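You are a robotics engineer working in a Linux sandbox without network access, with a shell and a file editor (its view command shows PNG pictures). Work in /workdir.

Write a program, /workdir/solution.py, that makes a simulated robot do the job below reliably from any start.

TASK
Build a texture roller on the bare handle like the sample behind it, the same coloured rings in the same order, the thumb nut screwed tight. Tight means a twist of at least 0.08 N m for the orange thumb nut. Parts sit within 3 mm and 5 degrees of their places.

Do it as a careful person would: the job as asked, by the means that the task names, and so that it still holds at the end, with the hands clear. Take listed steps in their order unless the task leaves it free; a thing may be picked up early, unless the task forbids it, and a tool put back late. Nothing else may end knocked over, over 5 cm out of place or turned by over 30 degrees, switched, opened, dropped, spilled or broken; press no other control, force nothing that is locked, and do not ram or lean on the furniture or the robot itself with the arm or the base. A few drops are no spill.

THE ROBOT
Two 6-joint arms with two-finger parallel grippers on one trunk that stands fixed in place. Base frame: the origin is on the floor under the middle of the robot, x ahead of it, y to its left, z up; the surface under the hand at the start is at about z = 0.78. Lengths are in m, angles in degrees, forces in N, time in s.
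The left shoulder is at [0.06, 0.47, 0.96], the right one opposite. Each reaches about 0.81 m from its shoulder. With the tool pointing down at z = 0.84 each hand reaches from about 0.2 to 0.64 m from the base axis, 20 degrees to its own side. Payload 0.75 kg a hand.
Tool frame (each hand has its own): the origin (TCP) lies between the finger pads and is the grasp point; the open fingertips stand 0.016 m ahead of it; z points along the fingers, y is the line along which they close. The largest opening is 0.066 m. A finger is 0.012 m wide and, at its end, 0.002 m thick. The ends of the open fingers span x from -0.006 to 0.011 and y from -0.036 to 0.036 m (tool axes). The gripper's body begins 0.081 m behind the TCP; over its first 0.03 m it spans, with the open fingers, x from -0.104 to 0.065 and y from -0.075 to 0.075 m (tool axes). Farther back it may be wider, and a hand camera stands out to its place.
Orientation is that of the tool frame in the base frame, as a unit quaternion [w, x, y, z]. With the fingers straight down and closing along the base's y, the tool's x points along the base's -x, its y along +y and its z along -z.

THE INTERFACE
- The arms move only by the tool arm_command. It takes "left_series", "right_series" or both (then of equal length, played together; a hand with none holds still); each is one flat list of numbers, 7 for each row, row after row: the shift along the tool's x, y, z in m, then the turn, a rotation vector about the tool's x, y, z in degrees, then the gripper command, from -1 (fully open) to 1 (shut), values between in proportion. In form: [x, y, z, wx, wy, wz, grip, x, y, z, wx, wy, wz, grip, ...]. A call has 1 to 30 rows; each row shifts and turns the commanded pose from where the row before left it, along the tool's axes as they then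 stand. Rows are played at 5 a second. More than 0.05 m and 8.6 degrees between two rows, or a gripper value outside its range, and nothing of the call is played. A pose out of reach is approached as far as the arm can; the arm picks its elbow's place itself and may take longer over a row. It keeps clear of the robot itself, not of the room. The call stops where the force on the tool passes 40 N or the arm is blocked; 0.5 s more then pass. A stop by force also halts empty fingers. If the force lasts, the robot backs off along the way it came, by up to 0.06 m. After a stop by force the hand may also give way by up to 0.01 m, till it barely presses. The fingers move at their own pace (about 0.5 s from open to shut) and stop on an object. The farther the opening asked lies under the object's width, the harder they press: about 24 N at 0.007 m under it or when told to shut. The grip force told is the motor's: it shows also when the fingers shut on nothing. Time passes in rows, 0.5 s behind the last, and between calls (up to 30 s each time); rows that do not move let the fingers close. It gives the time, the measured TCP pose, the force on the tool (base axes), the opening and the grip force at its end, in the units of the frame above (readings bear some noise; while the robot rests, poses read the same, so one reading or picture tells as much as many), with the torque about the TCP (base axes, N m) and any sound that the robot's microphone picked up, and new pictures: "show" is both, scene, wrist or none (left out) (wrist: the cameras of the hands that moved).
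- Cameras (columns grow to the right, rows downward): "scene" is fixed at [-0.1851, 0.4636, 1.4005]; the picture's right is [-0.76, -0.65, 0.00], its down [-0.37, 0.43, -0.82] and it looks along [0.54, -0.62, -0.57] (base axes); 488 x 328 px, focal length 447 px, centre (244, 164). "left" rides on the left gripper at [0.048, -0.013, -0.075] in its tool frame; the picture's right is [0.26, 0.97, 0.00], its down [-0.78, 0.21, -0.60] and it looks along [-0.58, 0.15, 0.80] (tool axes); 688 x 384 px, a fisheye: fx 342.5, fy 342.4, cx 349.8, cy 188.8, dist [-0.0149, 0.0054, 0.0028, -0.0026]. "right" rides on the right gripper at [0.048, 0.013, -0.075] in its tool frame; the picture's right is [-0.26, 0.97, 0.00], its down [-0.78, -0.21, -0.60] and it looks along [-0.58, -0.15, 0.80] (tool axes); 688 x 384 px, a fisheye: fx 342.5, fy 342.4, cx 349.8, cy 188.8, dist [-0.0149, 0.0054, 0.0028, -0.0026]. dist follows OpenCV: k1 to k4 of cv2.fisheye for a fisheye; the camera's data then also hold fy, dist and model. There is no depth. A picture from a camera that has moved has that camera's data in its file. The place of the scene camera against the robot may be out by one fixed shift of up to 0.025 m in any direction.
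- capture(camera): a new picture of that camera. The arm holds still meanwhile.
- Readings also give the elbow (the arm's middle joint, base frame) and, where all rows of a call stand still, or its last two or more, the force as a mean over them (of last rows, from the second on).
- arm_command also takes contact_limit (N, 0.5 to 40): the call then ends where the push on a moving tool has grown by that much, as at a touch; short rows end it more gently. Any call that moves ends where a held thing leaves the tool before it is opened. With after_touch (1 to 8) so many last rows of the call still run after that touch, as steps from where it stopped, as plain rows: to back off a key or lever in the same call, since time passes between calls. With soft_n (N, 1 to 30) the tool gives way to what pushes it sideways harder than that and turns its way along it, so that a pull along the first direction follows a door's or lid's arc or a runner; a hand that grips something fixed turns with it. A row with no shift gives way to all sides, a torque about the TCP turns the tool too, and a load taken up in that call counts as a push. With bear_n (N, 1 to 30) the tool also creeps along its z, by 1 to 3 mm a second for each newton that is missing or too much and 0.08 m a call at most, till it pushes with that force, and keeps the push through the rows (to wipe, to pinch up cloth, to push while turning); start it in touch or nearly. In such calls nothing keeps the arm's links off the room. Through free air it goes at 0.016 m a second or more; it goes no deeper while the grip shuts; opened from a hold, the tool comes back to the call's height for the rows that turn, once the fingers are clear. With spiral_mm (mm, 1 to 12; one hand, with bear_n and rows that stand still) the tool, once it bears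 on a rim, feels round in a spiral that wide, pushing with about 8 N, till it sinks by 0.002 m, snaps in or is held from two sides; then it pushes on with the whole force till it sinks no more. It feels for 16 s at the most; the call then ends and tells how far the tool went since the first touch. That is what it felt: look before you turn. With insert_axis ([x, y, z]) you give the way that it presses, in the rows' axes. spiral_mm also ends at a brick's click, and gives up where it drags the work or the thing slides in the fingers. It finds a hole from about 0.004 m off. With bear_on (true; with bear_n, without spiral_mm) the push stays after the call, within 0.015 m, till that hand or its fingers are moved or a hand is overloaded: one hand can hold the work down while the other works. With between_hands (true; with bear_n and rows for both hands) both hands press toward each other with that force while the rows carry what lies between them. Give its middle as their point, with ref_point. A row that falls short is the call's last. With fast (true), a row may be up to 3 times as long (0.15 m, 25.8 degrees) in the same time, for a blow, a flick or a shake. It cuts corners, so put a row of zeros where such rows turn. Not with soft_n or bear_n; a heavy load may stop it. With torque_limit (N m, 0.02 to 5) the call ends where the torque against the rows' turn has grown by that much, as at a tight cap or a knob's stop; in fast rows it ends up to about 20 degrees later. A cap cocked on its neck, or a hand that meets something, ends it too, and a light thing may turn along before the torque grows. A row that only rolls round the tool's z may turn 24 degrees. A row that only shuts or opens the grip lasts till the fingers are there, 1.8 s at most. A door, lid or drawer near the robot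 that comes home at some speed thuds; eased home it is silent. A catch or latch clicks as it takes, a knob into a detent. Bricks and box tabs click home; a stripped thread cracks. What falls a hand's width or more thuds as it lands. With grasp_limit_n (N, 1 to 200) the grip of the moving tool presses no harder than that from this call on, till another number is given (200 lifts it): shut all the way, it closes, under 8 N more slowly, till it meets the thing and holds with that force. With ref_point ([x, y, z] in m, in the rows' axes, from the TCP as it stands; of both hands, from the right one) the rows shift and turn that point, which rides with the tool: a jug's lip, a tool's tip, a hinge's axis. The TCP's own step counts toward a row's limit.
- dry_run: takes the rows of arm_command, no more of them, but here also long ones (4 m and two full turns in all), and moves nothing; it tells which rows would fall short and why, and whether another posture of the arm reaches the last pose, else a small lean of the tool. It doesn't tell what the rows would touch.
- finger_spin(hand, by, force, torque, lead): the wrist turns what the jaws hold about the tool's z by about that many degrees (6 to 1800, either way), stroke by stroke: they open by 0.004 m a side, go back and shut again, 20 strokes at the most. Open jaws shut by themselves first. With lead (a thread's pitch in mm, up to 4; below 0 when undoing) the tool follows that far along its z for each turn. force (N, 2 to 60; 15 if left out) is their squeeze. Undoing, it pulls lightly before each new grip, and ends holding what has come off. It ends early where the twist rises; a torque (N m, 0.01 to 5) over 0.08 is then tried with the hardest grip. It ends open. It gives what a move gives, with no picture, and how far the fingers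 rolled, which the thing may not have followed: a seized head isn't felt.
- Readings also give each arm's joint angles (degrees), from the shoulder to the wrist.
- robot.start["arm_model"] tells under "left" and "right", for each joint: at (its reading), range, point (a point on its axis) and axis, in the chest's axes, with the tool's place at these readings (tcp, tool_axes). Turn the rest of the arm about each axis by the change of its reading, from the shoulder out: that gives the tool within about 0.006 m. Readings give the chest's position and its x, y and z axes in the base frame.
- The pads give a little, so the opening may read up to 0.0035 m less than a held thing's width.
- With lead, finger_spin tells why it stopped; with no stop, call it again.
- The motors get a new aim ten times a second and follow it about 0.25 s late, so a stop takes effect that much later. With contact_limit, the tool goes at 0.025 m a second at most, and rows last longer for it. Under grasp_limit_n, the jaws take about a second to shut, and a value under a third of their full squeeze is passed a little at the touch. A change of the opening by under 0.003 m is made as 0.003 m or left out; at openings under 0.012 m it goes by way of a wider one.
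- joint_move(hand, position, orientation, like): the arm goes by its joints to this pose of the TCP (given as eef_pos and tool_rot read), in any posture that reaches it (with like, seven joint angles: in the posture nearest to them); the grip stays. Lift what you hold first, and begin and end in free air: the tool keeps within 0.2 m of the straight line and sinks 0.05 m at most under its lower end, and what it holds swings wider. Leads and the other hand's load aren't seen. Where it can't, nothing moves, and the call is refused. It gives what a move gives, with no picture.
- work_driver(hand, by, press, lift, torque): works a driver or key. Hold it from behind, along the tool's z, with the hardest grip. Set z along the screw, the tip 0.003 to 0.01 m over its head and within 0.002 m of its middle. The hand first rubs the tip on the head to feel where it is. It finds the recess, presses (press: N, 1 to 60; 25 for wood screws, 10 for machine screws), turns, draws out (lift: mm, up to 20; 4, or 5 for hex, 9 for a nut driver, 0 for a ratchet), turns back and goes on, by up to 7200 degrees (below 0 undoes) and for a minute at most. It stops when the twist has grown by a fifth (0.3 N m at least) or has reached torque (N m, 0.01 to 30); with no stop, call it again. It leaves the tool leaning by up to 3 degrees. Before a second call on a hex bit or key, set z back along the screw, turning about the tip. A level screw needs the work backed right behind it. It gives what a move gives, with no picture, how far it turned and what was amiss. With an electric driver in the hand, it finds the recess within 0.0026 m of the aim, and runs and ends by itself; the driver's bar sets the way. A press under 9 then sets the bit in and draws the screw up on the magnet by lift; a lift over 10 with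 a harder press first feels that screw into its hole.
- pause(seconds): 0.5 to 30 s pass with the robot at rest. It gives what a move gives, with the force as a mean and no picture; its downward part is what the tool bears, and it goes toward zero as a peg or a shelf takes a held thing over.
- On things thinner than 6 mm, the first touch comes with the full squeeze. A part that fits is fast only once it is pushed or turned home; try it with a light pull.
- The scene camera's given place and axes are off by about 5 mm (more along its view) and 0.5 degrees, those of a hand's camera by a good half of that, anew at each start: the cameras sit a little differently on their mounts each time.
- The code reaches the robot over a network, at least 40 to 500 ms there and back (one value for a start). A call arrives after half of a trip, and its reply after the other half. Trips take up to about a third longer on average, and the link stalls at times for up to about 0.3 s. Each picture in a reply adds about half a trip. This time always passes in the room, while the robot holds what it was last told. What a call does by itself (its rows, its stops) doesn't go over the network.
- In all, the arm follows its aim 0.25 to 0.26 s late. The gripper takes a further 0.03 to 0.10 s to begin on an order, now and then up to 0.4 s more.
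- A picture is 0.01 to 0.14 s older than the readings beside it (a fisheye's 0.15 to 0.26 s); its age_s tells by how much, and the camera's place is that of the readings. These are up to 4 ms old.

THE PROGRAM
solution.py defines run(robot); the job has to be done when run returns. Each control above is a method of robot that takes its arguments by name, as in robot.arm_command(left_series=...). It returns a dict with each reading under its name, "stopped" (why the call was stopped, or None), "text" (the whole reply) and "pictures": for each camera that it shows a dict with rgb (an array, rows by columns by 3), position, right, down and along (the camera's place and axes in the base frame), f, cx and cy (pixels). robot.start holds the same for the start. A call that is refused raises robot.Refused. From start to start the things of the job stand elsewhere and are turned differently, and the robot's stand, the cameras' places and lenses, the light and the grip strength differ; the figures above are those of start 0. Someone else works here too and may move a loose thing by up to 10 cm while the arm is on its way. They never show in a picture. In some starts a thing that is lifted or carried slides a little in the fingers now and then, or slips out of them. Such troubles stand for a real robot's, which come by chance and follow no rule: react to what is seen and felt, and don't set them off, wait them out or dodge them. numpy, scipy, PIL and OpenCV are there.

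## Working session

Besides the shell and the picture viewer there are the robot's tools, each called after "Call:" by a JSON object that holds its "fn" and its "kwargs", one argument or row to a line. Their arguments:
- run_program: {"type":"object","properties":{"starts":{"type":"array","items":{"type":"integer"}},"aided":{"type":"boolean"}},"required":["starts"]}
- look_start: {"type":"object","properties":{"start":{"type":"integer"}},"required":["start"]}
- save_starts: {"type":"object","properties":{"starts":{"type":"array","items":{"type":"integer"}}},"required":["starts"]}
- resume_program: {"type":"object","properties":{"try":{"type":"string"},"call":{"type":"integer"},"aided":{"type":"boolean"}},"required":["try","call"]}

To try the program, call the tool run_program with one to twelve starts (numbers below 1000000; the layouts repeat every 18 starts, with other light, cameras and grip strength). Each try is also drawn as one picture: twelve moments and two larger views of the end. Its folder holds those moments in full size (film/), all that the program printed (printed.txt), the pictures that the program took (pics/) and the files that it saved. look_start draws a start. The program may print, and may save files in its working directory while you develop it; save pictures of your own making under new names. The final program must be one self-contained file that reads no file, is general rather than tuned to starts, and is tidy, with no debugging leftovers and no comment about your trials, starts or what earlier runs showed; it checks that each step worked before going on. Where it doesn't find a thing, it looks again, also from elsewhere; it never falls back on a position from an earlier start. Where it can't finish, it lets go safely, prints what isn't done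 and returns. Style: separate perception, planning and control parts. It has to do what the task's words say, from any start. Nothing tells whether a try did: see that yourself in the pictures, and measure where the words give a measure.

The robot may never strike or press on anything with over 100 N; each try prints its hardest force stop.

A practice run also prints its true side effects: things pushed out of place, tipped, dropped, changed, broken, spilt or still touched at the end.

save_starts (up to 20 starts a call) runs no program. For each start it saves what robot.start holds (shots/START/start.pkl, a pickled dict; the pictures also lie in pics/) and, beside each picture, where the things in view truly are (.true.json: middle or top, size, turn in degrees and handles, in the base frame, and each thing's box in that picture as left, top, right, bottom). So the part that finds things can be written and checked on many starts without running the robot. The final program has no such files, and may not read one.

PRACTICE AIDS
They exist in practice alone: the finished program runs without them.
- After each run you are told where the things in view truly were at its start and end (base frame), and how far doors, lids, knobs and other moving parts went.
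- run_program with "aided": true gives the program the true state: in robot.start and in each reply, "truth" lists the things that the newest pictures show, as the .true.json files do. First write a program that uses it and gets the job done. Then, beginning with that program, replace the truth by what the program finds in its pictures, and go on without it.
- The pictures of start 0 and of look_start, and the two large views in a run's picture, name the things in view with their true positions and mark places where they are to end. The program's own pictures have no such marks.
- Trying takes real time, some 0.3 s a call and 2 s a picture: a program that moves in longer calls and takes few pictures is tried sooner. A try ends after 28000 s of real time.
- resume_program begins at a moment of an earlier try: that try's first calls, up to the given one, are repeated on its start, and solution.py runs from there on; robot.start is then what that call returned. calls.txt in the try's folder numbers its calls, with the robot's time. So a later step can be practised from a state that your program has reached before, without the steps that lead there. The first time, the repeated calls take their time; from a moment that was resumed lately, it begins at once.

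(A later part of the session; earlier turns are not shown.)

```bash
cd /workdir && ls && wc -l src/* && cat src/4_finding*
```

```text
__pycache__
an1.py
an10.py
an2.py
an3.py
an4.py
an5.py
an6.py
an7.py
an8.py
an9.py
bench
build.py
cand_v5.py
cols.pkl
crop.py
dev.py
ed.py
ends.py
exlib.py
final_v1.py
final_v3.py
final_v4.py
fing.py
flip.py
hooks.py
kin.py
lg
mm.py
mont.py
moved.py
pics
plot.py
poses0.pkl
poses1.pkl
poses2.pkl
probe.py
replay.py
rig.py
runs
shots
show.py
slid.py
solution.py
src
src_old
src_v1
src_v2
src_v4
src_v5
start0
stat1.py
survey.py
t1.py
t10.py
t11.py
t12.py
t13.py
t14.py
t15.py
t16.py
t17.py
t18.py
t19.py
t2.py
t20.py
t21.py
t22.py
t23.py
t24.py
t25.py
t26.py
t27.py
t28.py
t29.py
t3.py
t30.py
t31.py
t32.py
t33.py
t34.py
t35.py
t36.py
t37.py
t4.py
t5.py
t6.py
t7.py
t8.py
t9.py
tight.json
tight.py
v
vis0.py
zoom.py
   177 src/1_geometry.py
   281 src/2_shapes.py
   514 src/3_perception.py
   354 src/4_finding.py
   306 src/5_planning.py
   142 src/6_control.py
   417 src/7_job.py
  2191 total


# ----------------------------------------------------------------------------
# Perception: finding things and keeping track of them
# ----------------------------------------------------------------------------

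class Shifted(Trouble):
    """The board does not show where it should."""


class Guess(NamedTuple):
    shape: Shape
    parent: object
    local: np.ndarray
    deviation: np.ndarray


class Part(Frame):
    """A loose part. Its parent is the board while it lies about, a tool while it is held, else the handle."""

    def __init__(self, scene, name):
        self.kind = KINDS[name]
        super().__init__(scene, name, self.kind.shapes[0])
        self.seat = None
        self.last_place = None
        self.askew = False    # whether it leaned on something when it was taken, so that it has to be laid flat first
        self.ruled_out = []   # places where it has seemed to be, and could not be taken
        self.snags = []       # places where a finger has met something on the way to it
        self.pedestals = [np.array(spot) * MM for owner, (spot, _) in PEDESTALS.items() if owner == name]

    @property
    def held(self):
        return isinstance(self.parent, ToolFrame)

    def adopt(self, guess):
        self.shape = guess.shape
        self.put(guess.parent, guess.local, guess.deviation)

    def rolled(self, R):
        """Its pose under its parent after a turn about its middle, in its own axes."""
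        return self.relative @ pose(self.shape.middle, R) @ pose(-self.shape.middle)

    def turned(self, parent, local, deviation):
        """Guesses at a pose: with either face up and at every yaw, where that shows."""
        yaws = np.arange(-45, 45, 7.5) * DEG if self.kind.square else [0.0]
        return [Guess(shape, parent, local @ upright(0, 0, 0, yaw), deviation)
                for shape, yaw in product(self.kind.shapes, yaws)]


class Eyes:
    """Keeps the scene up to date from the readings and from the cameras of both hands."""

    CELL = 3 * MM
    LIKELY, SURE, PLAIN = 0.45, 0.66, 0.8
    IN_HAND = np.r_[np.array([0.8, 0.6, 0.6]) * MM, np.array([1.0, 1.5, 3.0]) * DEG]
    SLID = np.r_[np.array([4.0, 1.0, 4.0]) * MM, np.array([3.0, 6.0, 6.0]) * DEG]

    def __init__(self, robot):
        self.robot = robot
        self.scene = scene = Scene()
        self.tools, self.cameras, self.unfitted = {}, {}, set(HANDS)
        for hand in HANDS:
            tool = self.tools[hand] = ToolFrame(scene, Chain(robot.start, hand), robot.start)
            data = robot.start['pictures'][hand]
            camera = pose(data['position'], nearest_rotation(np.c_[data['right'], data['down'], data['along']]))
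            self.cameras[hand] = Frame(scene, 'camera')
            self.cameras[hand].put(tool, inverse(tool.read_pose) @ camera, spread(2, 4, 0.3, 0.3))
        self.board = scene.add(Frame(scene, 'board', board_shape()))
        self.label = scene.add(Frame(scene, 'label', label_shape()))
        self.sample = scene.add(Frame(scene, 'sample', PLAIN_SAMPLE))
        self.handle = scene.add(Frame(scene, 'handle', handle_shape()))
        self.fixture = [self.board, self.label, self.sample, self.handle]
        self.parts = {name: scene.add(Part(scene, name)) for name in KINDS}

    def follow(self, reading):
        for tool in self.tools.values():
            tool.follow(reading)

    def view(self, hand, reply=None):
        """A new picture of a hand's camera, or the one that came with a reply."""
        reply = reply or self.robot.capture(camera=hand)
        view = View(self.scene, self.cameras[hand], Picture(reply['pictures'][hand]))
        opening = self.tools[hand].opening
        if hand in self.unfitted and opening > 60 * MM and view.fit_fingers(opening):
            self.unfitted.remove(hand)
        view.hide_fingers(opening)
        return view

    def look(self, hand, without=None):
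        """Take a picture and fit the scene to it; parts that are not where they lay are forgotten."""
        view, saved = self.view(hand), self.scene.save()
        while True:
            things = [thing for thing in self.scene.solids() if thing is not without]
            view.fit(things)
            if view.agreement(things) < 0.25:
                self.scene.restore(saved)
                return view
            looks = {thing: view.colour_likeness(thing) for thing in things if self.lies_about(thing)}
            gone = [part for part, likeness in looks.items() if likeness is not None and likeness < 0.27]
            if not gone:
                return view
            self.scene.restore(saved)
            for part in gone:
                self.lose(part)

    def lies_about(self, thing):
        return isinstance(thing, Part) and thing.parent is self.board

    def lose(self, part):
        if part.known:
            part.last_place = part.within(self.board)[:3, 3]
        part.forget()

    def level_handle(self):
        """After a touch the board may have crept, and the handle stands flat again within its cleats."""
        T = self.handle.relative
        self.board.loosen(spread(0.4, 0, 0, 0.08))
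        self.handle.put(self.board, upright(T[0, 3], T[1, 3], 0, heading(T)), spread(0.8, 0.2, 0.15, 0.4))

    def allow_for_knock(self):
        """The board may have been pushed a little, and the sample and the handle within their cleats."""
        self.level_handle()
        self.board.loosen(spread(3, 0, 0, 0.6))
        self.sample.loosen(spread(0.8, 0, 0, 0.4))

    # The fixture

    def find_fixture(self, view):
        """Find the board by its white label, and check it by the sample and the handle beside that."""
        scene, fixture = self.scene, self.fixture
        saved, former = scene.save(), [(thing.parent, thing.local) for thing in fixture]
        least = 0.55 if self.sample.shape is PLAIN_SAMPLE else 0.33   # teeth are too fine to show from afar
        self.board.forget()
        for place in self.label_places(view):
            self.board.put(None, place @ upright(*np.multiply(LABEL_SPOT, -MM), 0), spread(40, 8, 0.1, 8))
            self.label.put(self.board, np.eye(4), spread(0.05, 0.05, 0.01, 0.01))
            self.sample.put(self.board, upright(*np.multiply(SAMPLE_SPOT, MM), 0), spread(0.7, 0.2, 0.2, 1))
            self.handle.put(self.board, upright(*np.multiply(AXLE_SPOT, MM), 0), spread(0.7, 0.2, 0.2, 0.4))
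            view.fit(fixture, self.label, 10)
            if self.shows_fixture(view) and view.agreement([self.sample]) > least:
                return True
            scene.restore(saved)
        for thing, place in zip(fixture, former):
            thing.parent, thing.local = place
        return False

    def recognise_fixture(self, view):
        """Fit a picture to the fixture where that is known to be, though the arm's errors may be large."""
        saved = self.scene.save()
        for first in (self.label, self.sample):
            view.fit(self.fixture, first, 120)
            if self.shows_fixture(view):
                return True
            self.scene.restore(saved)
        return False

    def shows_fixture(self, view):
        return view.agreement([self.label]) > 0.65 and view.agreement([self.board, self.handle]) > 0.35

    def misses_fixture(self, view):
        """Whether much of the fixture should be in the picture, and is not."""
        expected = sum(outline.weights.sum() for outline in view.outlines(self.fixture))
        return expected > 80 and view.agreement(self.fixture) < 0.25

    def label_places(self, view):
        x, y = np.meshgrid(np.arange(0.15, 0.8, self.CELL), np.arange(-0.5, 0.5, self.CELL), indexing='ij')
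        world = np.dstack([x, y, np.full_like(x, TABLE_HEIGHT + BOARD_THICKNESS * MM)])
        plan = view.plan_of('white', world)
        cells = np.moveaxis(np.mgrid[-22:23, -22:23], 0, -1) * self.CELL / MM
        yaws, scores = np.arange(-90, 90, 5) * DEG, []
        for yaw in yaws:
            outside = (np.abs(cells @ rotation(UP * yaw)[:2, :2]) - np.array(LABEL_SIZE) / 2).max(-1)
            scores.append(stands_out(plan, outside < 0, (outside > 2) & (outside < 12)))
        return [upright(*world[row, column], yaws[k] + flip)
                for k, row, column in peaks(np.array(scores), 0.2, 10, 4) for flip in (0, np.pi)]

    def read_rings(self, view):
        """The colours of the sample's rings, bottom first; None if any is in doubt."""
        eye = view.camera.within(self.sample)[:3, 3]
        angles = np.arctan2(eye[1], eye[0]) + np.linspace(-0.8, 0.8, 15)
        order = []
        for seat in RING_SEATS:
            wall = [(23.3 * np.cos(a), 23.3 * np.sin(a), seat + z) for a, z in product(angles, (4.5, 6.5, 8.5))]
            world = transform(self.sample.pose, np.array(wall) * MM)
            pixels = view.pixels(world[view.sees(world)])
            if len(pixels) < 20:
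                return None
            votes = {colour: (view.picture.likeness(pixels, colour) > 0.5).mean() for colour in RING_OUTLINES}
            order.append(max(votes, key=votes.get))
            if votes[order[-1]] < max(0.5, 0.7 * sum(votes.values())):
                return None
        return order if len(set(order)) == len(order) else None

    # Loose parts

    def take_stock(self, view):
        """Look for the parts whose places are unknown; those with a pedestal only there."""
        for name in (*RING_OUTLINES, 'nut', 'disc', 'washer', 'core'):
            part = self.parts[name]
            if not part.known:
                places = part.pedestals or self.likely_places(view, part)
                self.choose(view, part, [self.standing(part, place) for place in places], self.SURE)

    def find(self, view, part, least):
        """Search the whole picture for a part, in any attitude."""
        self.lose(part)
        places = part.pedestals + self.likely_places(view, part)
        about = (guesses(part, at) for guesses, at in product((self.standing, self.toppled, self.propped), places))
        return self.choose(view, part, chain(self.on_axle(part), about), least, 0.1)

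    def watch(self, hand, part, least=LIKELY):
        """Take a picture and measure a part anew. Returns whether it is still near where it was."""
        view = self.look(hand, without=part)
        if self.misses_fixture(view):
            raise Shifted('the board is not where it was')
        parent, local = part.parent, part.relative
        if part.held:
            former = Guess(part.shape, parent, local, self.IN_HAND)
            seen = self.choose(view, part, self.in_hand(part), least, 0.2)
            if not seen:
                part.adopt(former)
            return seen
        if parent is self.handle:
            return self.choose(view, part, self.on_axle(part), least, 0.1)
        groups = [self.standing(part, local[:3, 3], heading(local))] if lean(local) < 30 * DEG else []
        seen = self.choose(view, part, groups + self.rocked(part), least, 0.2)
        if seen:
            self.take_stock(view)
        return seen

    def choose(self, view, part, groups, least, margin=0.03):
        """Fit the most promising guesses of each group, and keep the best that the picture bears out.

        A later group has to beat an earlier one by the margin, a share of that one's belief.
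        """
        scene, best = self.scene, None
        self.lose(part)
        saved = scene.save()
        for guesses in groups:
            least = best[0] * (1 + margin) if best else least
            if least > 1.05:
                break
            ratings = [self.rate(view, part, guess) for guess in guesses]
            for index in np.argsort(ratings)[::-1][:2]:
                if ratings[index] > -0.12:
                    guess = self.try_out(view, part, guesses[index])
                    belief = self.belief(view, part)
                    if belief > least and self.can_be_there(part):
                        best, least = (belief, guess, scene.save()), belief + 0.02
                    scene.restore(saved)
        part.forget()
        if best:
            part.adopt(best[1])
            scene.restore(best[2])
        return part.known

    def try_out(self, view, part, guess):
        """Fit a guess, turned over if the picture shows the other face. Returns the guess that was fitted."""
        saved = self.scene.save()
        part.adopt(guess)
        view.fit([part])
        if part.kind.capped and view.shows_other_face(part):
            guess = guess._replace(local=part.rolled(DOWNWARD))
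            self.scene.restore(saved)
            part.adopt(guess)
            view.fit([part])
        return guess

    def rate(self, view, part, guess):
        part.adopt(guess)
        outlines = view.outlines([part])
        return outlines[0].slide(outlines[0].play(self.scene.cov)[1], 45)[0] if outlines else -1.0

    @staticmethod
    def belief(view, part):
        """How well the picture bears out a part's pose: near 1 for a good fit."""
        outlines = view.outlines([part])
        if not outlines:
            return 0.0
        edges = (outlines[0].agreement() - 0.6 / np.sqrt(outlines[0].weights.sum())) / part.kind.crispness
        likeness = view.colour_likeness(part)
        if likeness is None:
            return edges - (0.15 if part.kind.colour and not part.held else 0.0)
        return edges - 3 * max(0.0, 0.42 - likeness)

    def can_be_there(self, part):
        """A part that lies about is neither within another thing, nor on the pedestal of another part."""
        if not self.lies_about(part):
            return True
        middle, points = (transform(part.relative, each) for each in (part.shape.middle, part.shape.points))
        pedestals = [spot for other in self.parts.values() if other is not part for spot in other.pedestals]
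        if any(np.linalg.norm(spot[:2] - middle[:2]) < 7 * MM for spot in pedestals + part.ruled_out):
            return False
        gaps = [prism.distances(transform(self.board.within(other), points))
                for other in self.scene.solids() if other is not part for prism in other.shape.prisms]
        return np.min(gaps + [points[:, 2] - floor_height(points, -3 * MM)]) > -2.5 * MM

    def likely_places(self, view, part):
        """Places on the board or the table where a patch of the part's colour, or else a circle of its size, shows."""
        cell = self.CELL if part.kind.colour else 1 * MM
        x, y = np.meshgrid(np.arange(-0.17, 0.2, cell), np.arange(-0.56, 0.32, cell), indexing='ij')
        places = np.dstack([x, y, floor_height(np.dstack([x, y]))])
        world = transform(self.board.pose, places + UP * min(part.shape.height, 7 * MM))
        radius = part.shape.width / 2 / cell
        if part.kind.colour:
            radii = np.hypot(*np.mgrid[-14:15, -14:15]) / radius
            scores = stands_out(view.plan_of(part.kind.colour, world), radii < 1, (radii > 1.1) & (radii < 1.7))
        else:
            scores = view.circles_in(world, radius) - 0.15
        return [places[peak] for peak in peaks(scores, 0.15, int(24 * MM / cell), 6)]

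    def standing(self, part, place, yaw=0.0):
        """Guesses of a part that stands near a place, on its pedestal if there is one."""
        heights = np.unique([floor_height(place, margin) for margin in (-12 * MM, 12 * MM)])
        if any(np.linalg.norm(place[:2] - spot) < 9 * MM for spot in part.pedestals):
            heights = [PEDESTAL_HEIGHT * MM]
        return [guess for z in heights
                for guess in part.turned(self.board, upright(*place[:2], z, yaw), spread(3.5, 0.5, 0.5, 4))]

    def toppled(self, part, place):
        """Guesses of a part that lies on its side near a place."""
        if part.kind.lying is None:
            return []
        rest = part.shape.rested(rotation((0, part.kind.lying, 0)))
        return [Guess(part.shape, self.board, upright(*place[:2], floor_height(place), yaw) @ rest, spread(8, 1, 2, 6))
                for yaw in np.arange(0, 360, 10) * DEG]

    def propped(self, part, place):
        """Guesses of a part that leans on something low near a place, or lies on top of it."""
        return [guess for lift in (5 * MM, 13 * MM) for guess in part.turned(
            self.board, upright(*place[:2], floor_height(place) + lift), spread(7, 3, 10, 4))]

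    def rocked(self, part):
        """Guesses of a part that is not flat on the floor: first about as it was, then leaning otherwise."""
        return [[Guess(part.shape, self.board, part.rolled(rotation(turn)), spread(3, 3, 6, 4)) for turn in turns]
                for turns in ([np.zeros(3)], np.c_[circle(2, 8), np.zeros(8)] * 18 * DEG)]

    def on_axle(self, part):
        """Guesses of a part on the axle: first home, then stuck on the way."""
        if part.seat is None:
            return []
        home = part.seat + part.kind.thread + 1 * MM
        kinds = [(np.arange(part.seat, home, 3 * MM), spread(0.7, 1.5 if part.kind.thread else 0.4, 1.5, 4)),
                 (np.arange(home + 2 * MM, AXLE_TOP + 2 * MM, 3 * MM), spread(0.7, 1.5, 3, 4))]
        return [[guess for height in heights for guess in part.turned(self.handle, upright(0, 0, height), deviation)]
                for heights, deviation in kinds]

    def in_hand(self, part):
        """Guesses of a held part: first as it was, then slid or swung between the fingers."""
        tool, local = part.parent, part.relative
        from_tips = pose(-FINGERTIP) @ local
        swung = [[Guess(part.shape, tool, pose(FINGERTIP, rotation((0, angle, 0))) @ from_tips, self.SLID)
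                  for angle in np.array(angles) * DEG] for angles in ((0, -10, 10), (-30, -20, 20, 30))]
        return [part.turned(tool, local, self.IN_HAND), *swung]
```

```bash
cd /workdir && cat src/7_job*
```

```text
# ----------------------------------------------------------------------------
# The job
# ----------------------------------------------------------------------------

class Missing(Trouble):
    """Something has been looked for everywhere."""


class Job:
    SEARCH_SPOTS = np.array([(0, 170, 0), (-30, -20, 0), (-20, -290, 0), (70, -150, 0), (-90, -170, 0)]) * MM

    def __init__(self, robot):
        self.robot = robot
        self.eyes = Eyes(robot)
        self.routes = Routes(self.eyes)
        self.arms = {hand: Arm(robot, self.eyes, hand) for hand in HANDS}
        self.order = None
        self.to_do = ['read the sample', 'put on the core', 'put on the rings', 'put on the disc',
                      'put on the washer', 'put on the nut', 'tighten the nut']

    def run(self):
        try:
            self.survey()
            self.to_do.pop(0)
            for names in (['core'], self.order, ['disc'], ['washer'], ['nut']):
                for name in names:
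                    self.mount(self.eyes.parts[name])
                self.to_do.pop(0)
            twist = self.tighten(self.eyes.parts['nut'])
            print(f'The roller is built ({", ".join(self.order)}); the nut took a twist of {twist:.2f} N m.')
        except Trouble as trouble:
            print(f'Giving up, as {trouble}. Not done: {", ".join(self.to_do)}.')
        self.withdraw()

    # Getting about

    def travel(self, hand, goal):
        for other in HANDS:
            if other != hand:
                self.park(other)
        self.arms[hand].follow(self.routes.route(self.eyes.tools[hand], goal))

    def park(self, hand):
        arm, rest = self.arms[hand], self.routes.rest(hand)
        if np.linalg.norm((arm.tool.pose - rest)[:3, 3]) > 60 * MM:
            arm.follow(self.routes.route(arm.tool, rest))

    def visit(self, viewpoints):
        """Bring a camera to each of some viewpoints in turn, and give its hand."""
        for hand, T in viewpoints:
            try:
                self.travel(hand, T)
            except Trouble as trouble:
                print(f'Leaving out a view, as {trouble}.')
                continue
            if not any(part.parent is self.eyes.tools[hand] for part in self.eyes.parts.values()):
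                self.arms[hand].open_to()
            yield hand

    def withdraw(self):
        """Set down what is still held, and take both hands away."""
        steps = [partial(self.set_aside, part) for part in self.eyes.parts.values() if part.held]
        for hand, arm in self.arms.items():
            steps += [arm.open_to, partial(self.park, hand)]
        for step in steps:
            try:
                step()
            except Trouble as trouble:
                print(f'While withdrawing, {trouble}.')

    # Looking round

    def survey(self):
        """Find the fixture, learn the errors of both arms, read the sample, and see where the parts lie."""
        eyes = self.eyes
        if not any(map(eyes.find_fixture, [eyes.view(hand, self.robot.start) for hand in HANDS])):
            self.find_fixture()
        for hand, spot in (('left', self.SEARCH_SPOTS[0]), ('right', self.SEARCH_SPOTS[2])):
            self.calibrate(hand)
            if self.order is None:
                self.read_sample(hand)
            for _ in islice(self.visit(self.routes.viewpoints([transform(eyes.board.pose, spot)], hands=[hand])), 1):
                eyes.take_stock(eyes.look(hand))
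        if self.order is None:
            raise Missing('the colours of the sample cannot be read')
        for name, seat in [*SEATS.items(), *zip(self.order, RING_SEATS * MM)]:
            eyes.parts[name].seat = seat

    def find_fixture(self):
        eyes = self.eyes
        targets = [transform(eyes.label.pose, eyes.label.shape.middle)] if eyes.board.known else []
        targets += [(x, y, TABLE_HEIGHT) for y, x in product((0, 0.15, -0.15), (0.48, 0.4, 0.56))]
        for hand in self.visit(self.routes.viewpoints(targets, sight=1.5 * Routes.DOWN_SIGHT)):
            view = eyes.view(hand)
            if eyes.board.known and eyes.recognise_fixture(view) or eyes.find_fixture(view):
                return
        raise Missing('the board with the sample is nowhere in sight')

    def calibrate(self, hand):
        eyes = self.eyes
        targets = transform(eyes.board.pose, np.array([(20, -20, 0), (0, -60, 0)]) * MM)
        for _ in self.visit(self.routes.viewpoints(targets, sight=1.15 * Routes.DOWN_SIGHT, hands=[hand])):
            view = eyes.view(hand)
            if eyes.recognise_fixture(view):
                eyes.take_stock(view)
                return
        raise Missing(f'the {hand} camera does not recognise the board')

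    def read_sample(self, hand):
        """Read the sample's colours till two views agree."""
        eyes, readings = self.eyes, []
        middle = transform(eyes.sample.pose, eyes.sample.shape.middle)
        targets = [middle, middle + 25 * MM * UP]
        for _ in self.visit(self.routes.viewpoints(targets, sight=Routes.SIDE_SIGHT, hands=[hand])):
            view = eyes.look(hand)
            order = eyes.read_rings(view)
            eyes.take_stock(view)
            if order and order in readings:
                self.order, eyes.sample.shape = order, sample_shape(order)
                return
            readings.append(order)

    def search(self, part):
        """Look round from several sides: first for what is plain to see, at last also for the doubtful."""
        eyes = self.eyes
        spots = list(self.SEARCH_SPOTS)
        if part.last_place is not None:
            spots = sorted(spots + [part.last_place * [1, 1, 0]], key=lambda at: np.linalg.norm(at - part.last_place))
        for yaw, least in ((0, Eyes.PLAIN), (50, Eyes.PLAIN), (-50, Eyes.SURE), (0, Eyes.SURE)):
            for hand in self.visit(self.routes.viewpoints(transform(eyes.board.pose, spots), [yaw])):
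                if eyes.find(eyes.look(hand), part, least) and self.confirm(part, least):
                    return
            if least == Eyes.SURE:
                part.ruled_out.clear()
        raise Missing(f'the {part.name} is nowhere in sight')

    def confirm(self, part, least):
        """Whether a part that has just been found shows at the same place from another side."""
        before = part.within(self.eyes.board)[:3, 3]
        views = self.routes.viewpoints([part.pose[:3, 3]], yaws=(35, -35, 0))
        for hand in islice(self.visit(views), 1):
            seen = self.eyes.watch(hand, part, least)
            if not seen or np.linalg.norm(part.within(self.eyes.board)[:3, 3] - before) > 8 * MM:
                self.eyes.lose(part)
        return part.known

    # Mounting a part

    def mount(self, part):
        """Bring a part home on the axle, from wherever it is and whatever happens to it on the way."""
        picks = deliveries = 0
        for _ in range(30):
            if self.is_home(part):
                return
            with self.surviving(part):
                self.check_grip(part)
                if not part.known:
                    self.search(part)
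                elif picks == 3 and not part.held:
                    picks = 0
                    self.eyes.lose(part)
                    part.ruled_out.append(part.last_place)
                elif not part.held:
                    picks, deliveries = picks + 1, 0
                    self.pick(part)
                else:
                    picks, deliveries = 0, deliveries + 1
                    if deliveries > 1:
                        self.lift_and_look(part)
                    (self.set_aside if deliveries > 3 or part.askew else self.deliver)(part)
        raise Trouble(f'the {part.name} does not go on')

    @contextmanager
    def surviving(self, part):
        """A step with a part that may go wrong without ending the job."""
        try:
            yield
        except Missing:
            raise
        except Trouble as trouble:
            print(f'Trying again, as {trouble}.')
            if isinstance(trouble, HeldUp) and not part.held:
                part.snags.extend(trouble.fingertips)
                self.eyes.allow_for_knock()
            elif isinstance(trouble, Shifted):
                self.eyes.allow_for_knock()
                self.find_fixture()

    def is_home(self, part):
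        if part.parent is not self.eyes.handle:
            return False
        return part.relative[2, 3] < part.seat + part.kind.thread + 1.8 * MM and tilt(part.relative) < 6 * DEG

    def check_grip(self, part):
        """Forget a part that has left the fingers."""
        arm = self.arms[part.parent.hand] if part.held else None
        if arm and not arm.holds(part.kind.width):
            print(f'The {part.name} has slipped out of the fingers.')
            self.eyes.lose(part)
            arm.open_to(part.kind.opening)

    def lift_and_look(self, part):
        tool = part.parent
        lowest = transform(part.within(self.eyes.board), part.shape.points)[:, 2].min()
        self.arms[tool.hand].follow(self.routes.rise(tool, max(AXLE_TOP + 20 * MM - lowest, 0.0)))
        self.eyes.level_handle()
        self.eyes.watch(tool.hand, part)

    def pick(self, part):
        eyes, kind = self.eyes, part.kind
        hold = Handling(eyes, part).hold()
        for _ in range(3):
            arm = self.arms[hold.hand]
            arm.open_to(kind.opening)
            self.approach(arm, part, raised(part.pose @ hold.grip, 45 * MM))
            if not eyes.watch(hold.hand, part):
                raise Trouble(f'the {part.name} is no longer where it was')
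            hold = Handling(eyes, part).hold(near=arm.tool)
            if hold.hand == arm.hand and self.is_above(arm.tool, part.pose @ hold.grip, 25 * DEG):
                break
        else:
            raise Trouble(f'the {part.name} looks different from each side')
        if self.is_home(part):
            return
        self.take(arm, part, part.pose @ hold.grip)

    def approach(self, arm, part, goal):
        """Travel to a pose over a part; where the way down is narrow, look first and then creep."""
        height = Handling(self.eyes, part).narrows(goal)
        self.travel(arm.hand, raised(goal, height))
        if height:
            self.eyes.look(arm.hand)
            arm.creep(goal)

    @staticmethod
    def is_above(tool, goal, most_turn):
        d = difference(goal, tool.pose)
        return np.hypot(*d[:2]) < 25 * MM and np.linalg.norm(d[3:]) < most_turn

    def take(self, arm, part, goal):
        """Come down on a part from just above it, and grip it."""
        eyes, kind = self.eyes, part.kind
        clear = max(transform(part.pose, part.shape.points)[:, 2]) + 6 * MM - transform(goal, FINGERTIP)[2]
        above = raised(goal, clear + 6 * MM)
        (arm.creep if Handling(eyes, part).narrows(above) else arm.shift)(above)
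        before = part.pose
        change = (part.pose - before)[:3] if eyes.watch(arm.hand, part) else np.ones((3, 4))
        if np.linalg.norm(change[:, 3]) > 6 * MM or np.linalg.norm(change[:, 2]) > 10 * DEG:
            raise Trouble(f'the {part.name} has moved')
        goal = pose(change[:, 3]) @ goal
        arm.settle(raised(goal, clear), aside=2 * MM, above=np.inf, below=4 * MM)
        arm.shift(raised(goal, 4 * MM))
        arm.settle(goal, aside=1.3 * MM, above=0.7 * MM, below=3 * MM, slack=2 * MM)
        arm.shut()
        if not arm.holds(kind.width):
            arm.open_to(kind.opening)
            raise Trouble(f'the fingers missed the {part.name}')
        from_floor = eyes.lies_about(part)
        part.askew = from_floor and 4 * DEG < lean(part.pose) < 50 * DEG
        local = part.within(arm.tool)
        local[1, 3] -= transform(local, UP * kind.waist)[1]
        part.put(arm.tool, local, eyes.IN_HAND)
        way_out = Handling(eyes, part).way_out(arm.tool.pose)
        if from_floor and way_out.any():
            arm.settle(pose(way_out + 3 * MM * UP) @ arm.tool.pose, aside=2 * MM, above=np.inf, below=2 * MM)

    def deliver(self, part):
        """Carry a held part to the axle or to a free spot, and put it there."""
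        placement = Handling(self.eyes, part).placement(part.parent.hand, inverse(part.relative))
        if placement is None:
            raise Trouble(f'the {part.name} sits badly in the fingers')
        if placement.base is self.eyes.handle:
            self.thread_on(part, placement.place)
        else:
            self.set_down(part, placement.place)

    def set_aside(self, part):
        handling, hand = Handling(self.eyes, part), part.parent.hand
        self.set_down(part, (handling.on_board(hand, inverse(part.relative)) or handling.as_it_hangs(hand)).place)

    def set_down(self, part, place):
        eyes, arm = self.eyes, self.arms[part.parent.hand]

        def goal(height):
            return raised(Handling(eyes, part).off_floor(eyes.board.pose @ place @ inverse(part.relative)), height)

        self.travel(arm.hand, goal(25 * MM))
        eyes.watch(arm.hand, part)
        if not self.is_above(arm.tool, goal(0), 12 * DEG):
            raise Trouble(f'the {part.name} has swung in the fingers')
        arm.settle(goal(15 * MM), aside=3 * MM, above=np.inf, below=6 * MM)
        arm.shift(goal(6 * MM))
        arm.settle(goal(0), aside=3 * MM, above=0.8 * MM, below=np.inf, slack=8 * MM)
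        x, y, _ = part.within(eyes.board)[:3, 3]
        arm.open_to(part.kind.opening)
        part.put(eyes.board, pose((x, y, place[2, 3]), place[:3, :3]), spread(2, 0.5, 0.5, 3))

    def thread_on(self, part, place):
        """Line a held part up over the axle, lower it till the axle guides it, and let it slide home."""
        eyes, arm, kind = self.eyes, self.arms[part.parent.hand], part.kind
        yaw, hover = heading(place), AXLE_TOP + Handling.HOVER

        def goal(height):
            now = heading(part.within(eyes.handle))
            keyed = kind.square and part.name != 'core'
            wanted = now + wrap(heading(eyes.parts['core'].relative) - now, np.pi / 2) if keyed else now
            return eyes.handle.pose @ upright(0, 0, height, wanted) @ inverse(part.relative)

        def check():
            if not eyes.watch(arm.hand, part):
                raise Trouble(f'the {part.name} cannot be seen in the fingers')
            return part.within(eyes.handle)

        self.travel(arm.hand, eyes.handle.pose @ upright(0, 0, hover + 14 * MM, yaw) @ inverse(part.relative))
        if tilt(check()) > 20 * DEG:
            raise Trouble(f'the {part.name} has swung in the fingers')
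        arm.shift(goal(hover + 4 * MM))
        for _ in range(3):
            arm.settle(goal(hover), part.relative[:3, 3], aside=0.8 * MM, above=1.5 * MM, below=4 * MM)
            now = check()
            if np.hypot(*now[:2, 3]) < 1.5 * MM and tilt(now) < 3 * DEG:
                break
        arm.settle(goal(kind.let_go), part.relative[:3, 3], aside=1.0 * MM, above=0.5 * MM, below=np.inf)
        eyes.watch(arm.hand, part)
        now = part.within(eyes.handle)
        highest = min(kind.let_go + 3 * MM, AXLE_TOP - 2.2 * MM)
        if np.hypot(*now[:2, 3]) > 3 * MM or now[2, 3] > highest or tilt(now) > 10 * DEG:
            raise Trouble(f'the {part.name} has not gone over the axle')
        arm.open_to(kind.opening)
        part.put(eyes.handle, upright(0, 0, part.seat + kind.thread, heading(now)), spread(0.5, 1, 1, 4))
        arm.follow(self.routes.rise(arm.tool, 30 * MM))
        eyes.level_handle()
        for other in eyes.parts.values():
            if other.parent is eyes.handle:
                other.loosen(spread(0.2, 0.05, 0.1, 3 if other.kind.square else 0))
        eyes.watch(arm.hand, part)

    # The nut

    def tighten(self, nut):
        for _ in range(4):
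            self.mount(nut)
            with self.surviving(nut):
                return self.screw_down(nut)
        raise Trouble('the nut does not get tight')

    def screw_down(self, nut):
        """Run the nut down stroke by stroke, then turn it home in small steps. Returns the twist that it took."""
        position = transform(nut.pose, UP * 19 * MM)
        arm = max(self.arms.values(), key=lambda each: each.tool.bend(hand_pose(position)))
        goal = self.routes.spinner(arm.tool, position)
        if goal is None:
            raise Trouble('no hand reaches the nut from straight above')
        arm.open_to(nut.kind.opening)
        self.travel(arm.hand, raised(goal, 30 * MM))
        self.watch_nut(arm, nut)
        arm.shift(raised(self.nut_grip(arm, nut, 0), 8 * MM))
        snug = False
        for _ in range(20):
            self.watch_nut(arm, nut)
            point = np.array([3.0 if snug else 0.5, 0, 0]) * MM
            with self.gripping(arm, nut, point):
                if not snug:
                    snug = bool(arm.roll(-2 * Routes.WOUND_BACK, 10 * DEG, torque_limit=0.06))
                elif self.turn_home(arm, point):
                    twist = arm.tool.twist
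                    break
                else:
                    snug = False
            arm.roll(Routes.WOUND_BACK - arm.rolled, 20 * DEG)
        else:
            raise Trouble('the nut does not get tight')
        self.watch_nut(arm, nut)
        if nut.relative[2, 3] > nut.seat + 2.5 * MM:
            raise Trouble('the nut has jammed above its seat')
        return twist

    @contextmanager
    def gripping(self, arm, nut, point):
        """Hold the nut at a point of the tool, bearing down so that the loose handle stays in its cleats."""
        arm.settle(self.nut_grip(arm, nut, point[0]), aside=0.7 * MM, above=1.5 * MM, below=4.5 * MM)
        try:
            arm.shut()
            if not arm.holds(nut.kind.width):
                raise Trouble('the fingers missed the nut')
            arm.bear_down(5 * MM)
            yield
            arm.bear_down(-Arm.SAG)
        finally:
            arm.open_to(nut.kind.opening)

    def watch_nut(self, arm, nut):
        self.eyes.level_handle()
        if not self.eyes.watch(arm.hand, nut) or not self.is_home(nut):
            raise Trouble('the nut has come off')

    def nut_grip(self, arm, nut, offset):
        """The tool upright over the nut at its present yaw, with the nut so far along its x."""
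        position = transform(self.eyes.handle.pose, UP * (nut.relative[2, 3] + 19 * MM))
        return hand_pose(position, heading(arm.tool.pose) + np.pi) @ pose((-offset, 0, 0))

    @staticmethod
    def turn_home(arm, point):
        """Turn on in small steps till the nut is at its stop. Returns whether it got there."""
        firm = 0
        for _ in range(36):
            arm.turn_about(point, 3 * DEG)
            firm = firm + 1 if arm.tool.twist > 0.12 else 0
            if arm.tool.twist > 0.23 or firm > 10:
                return True
        return False


def run(robot):
    Job(robot).run()
```

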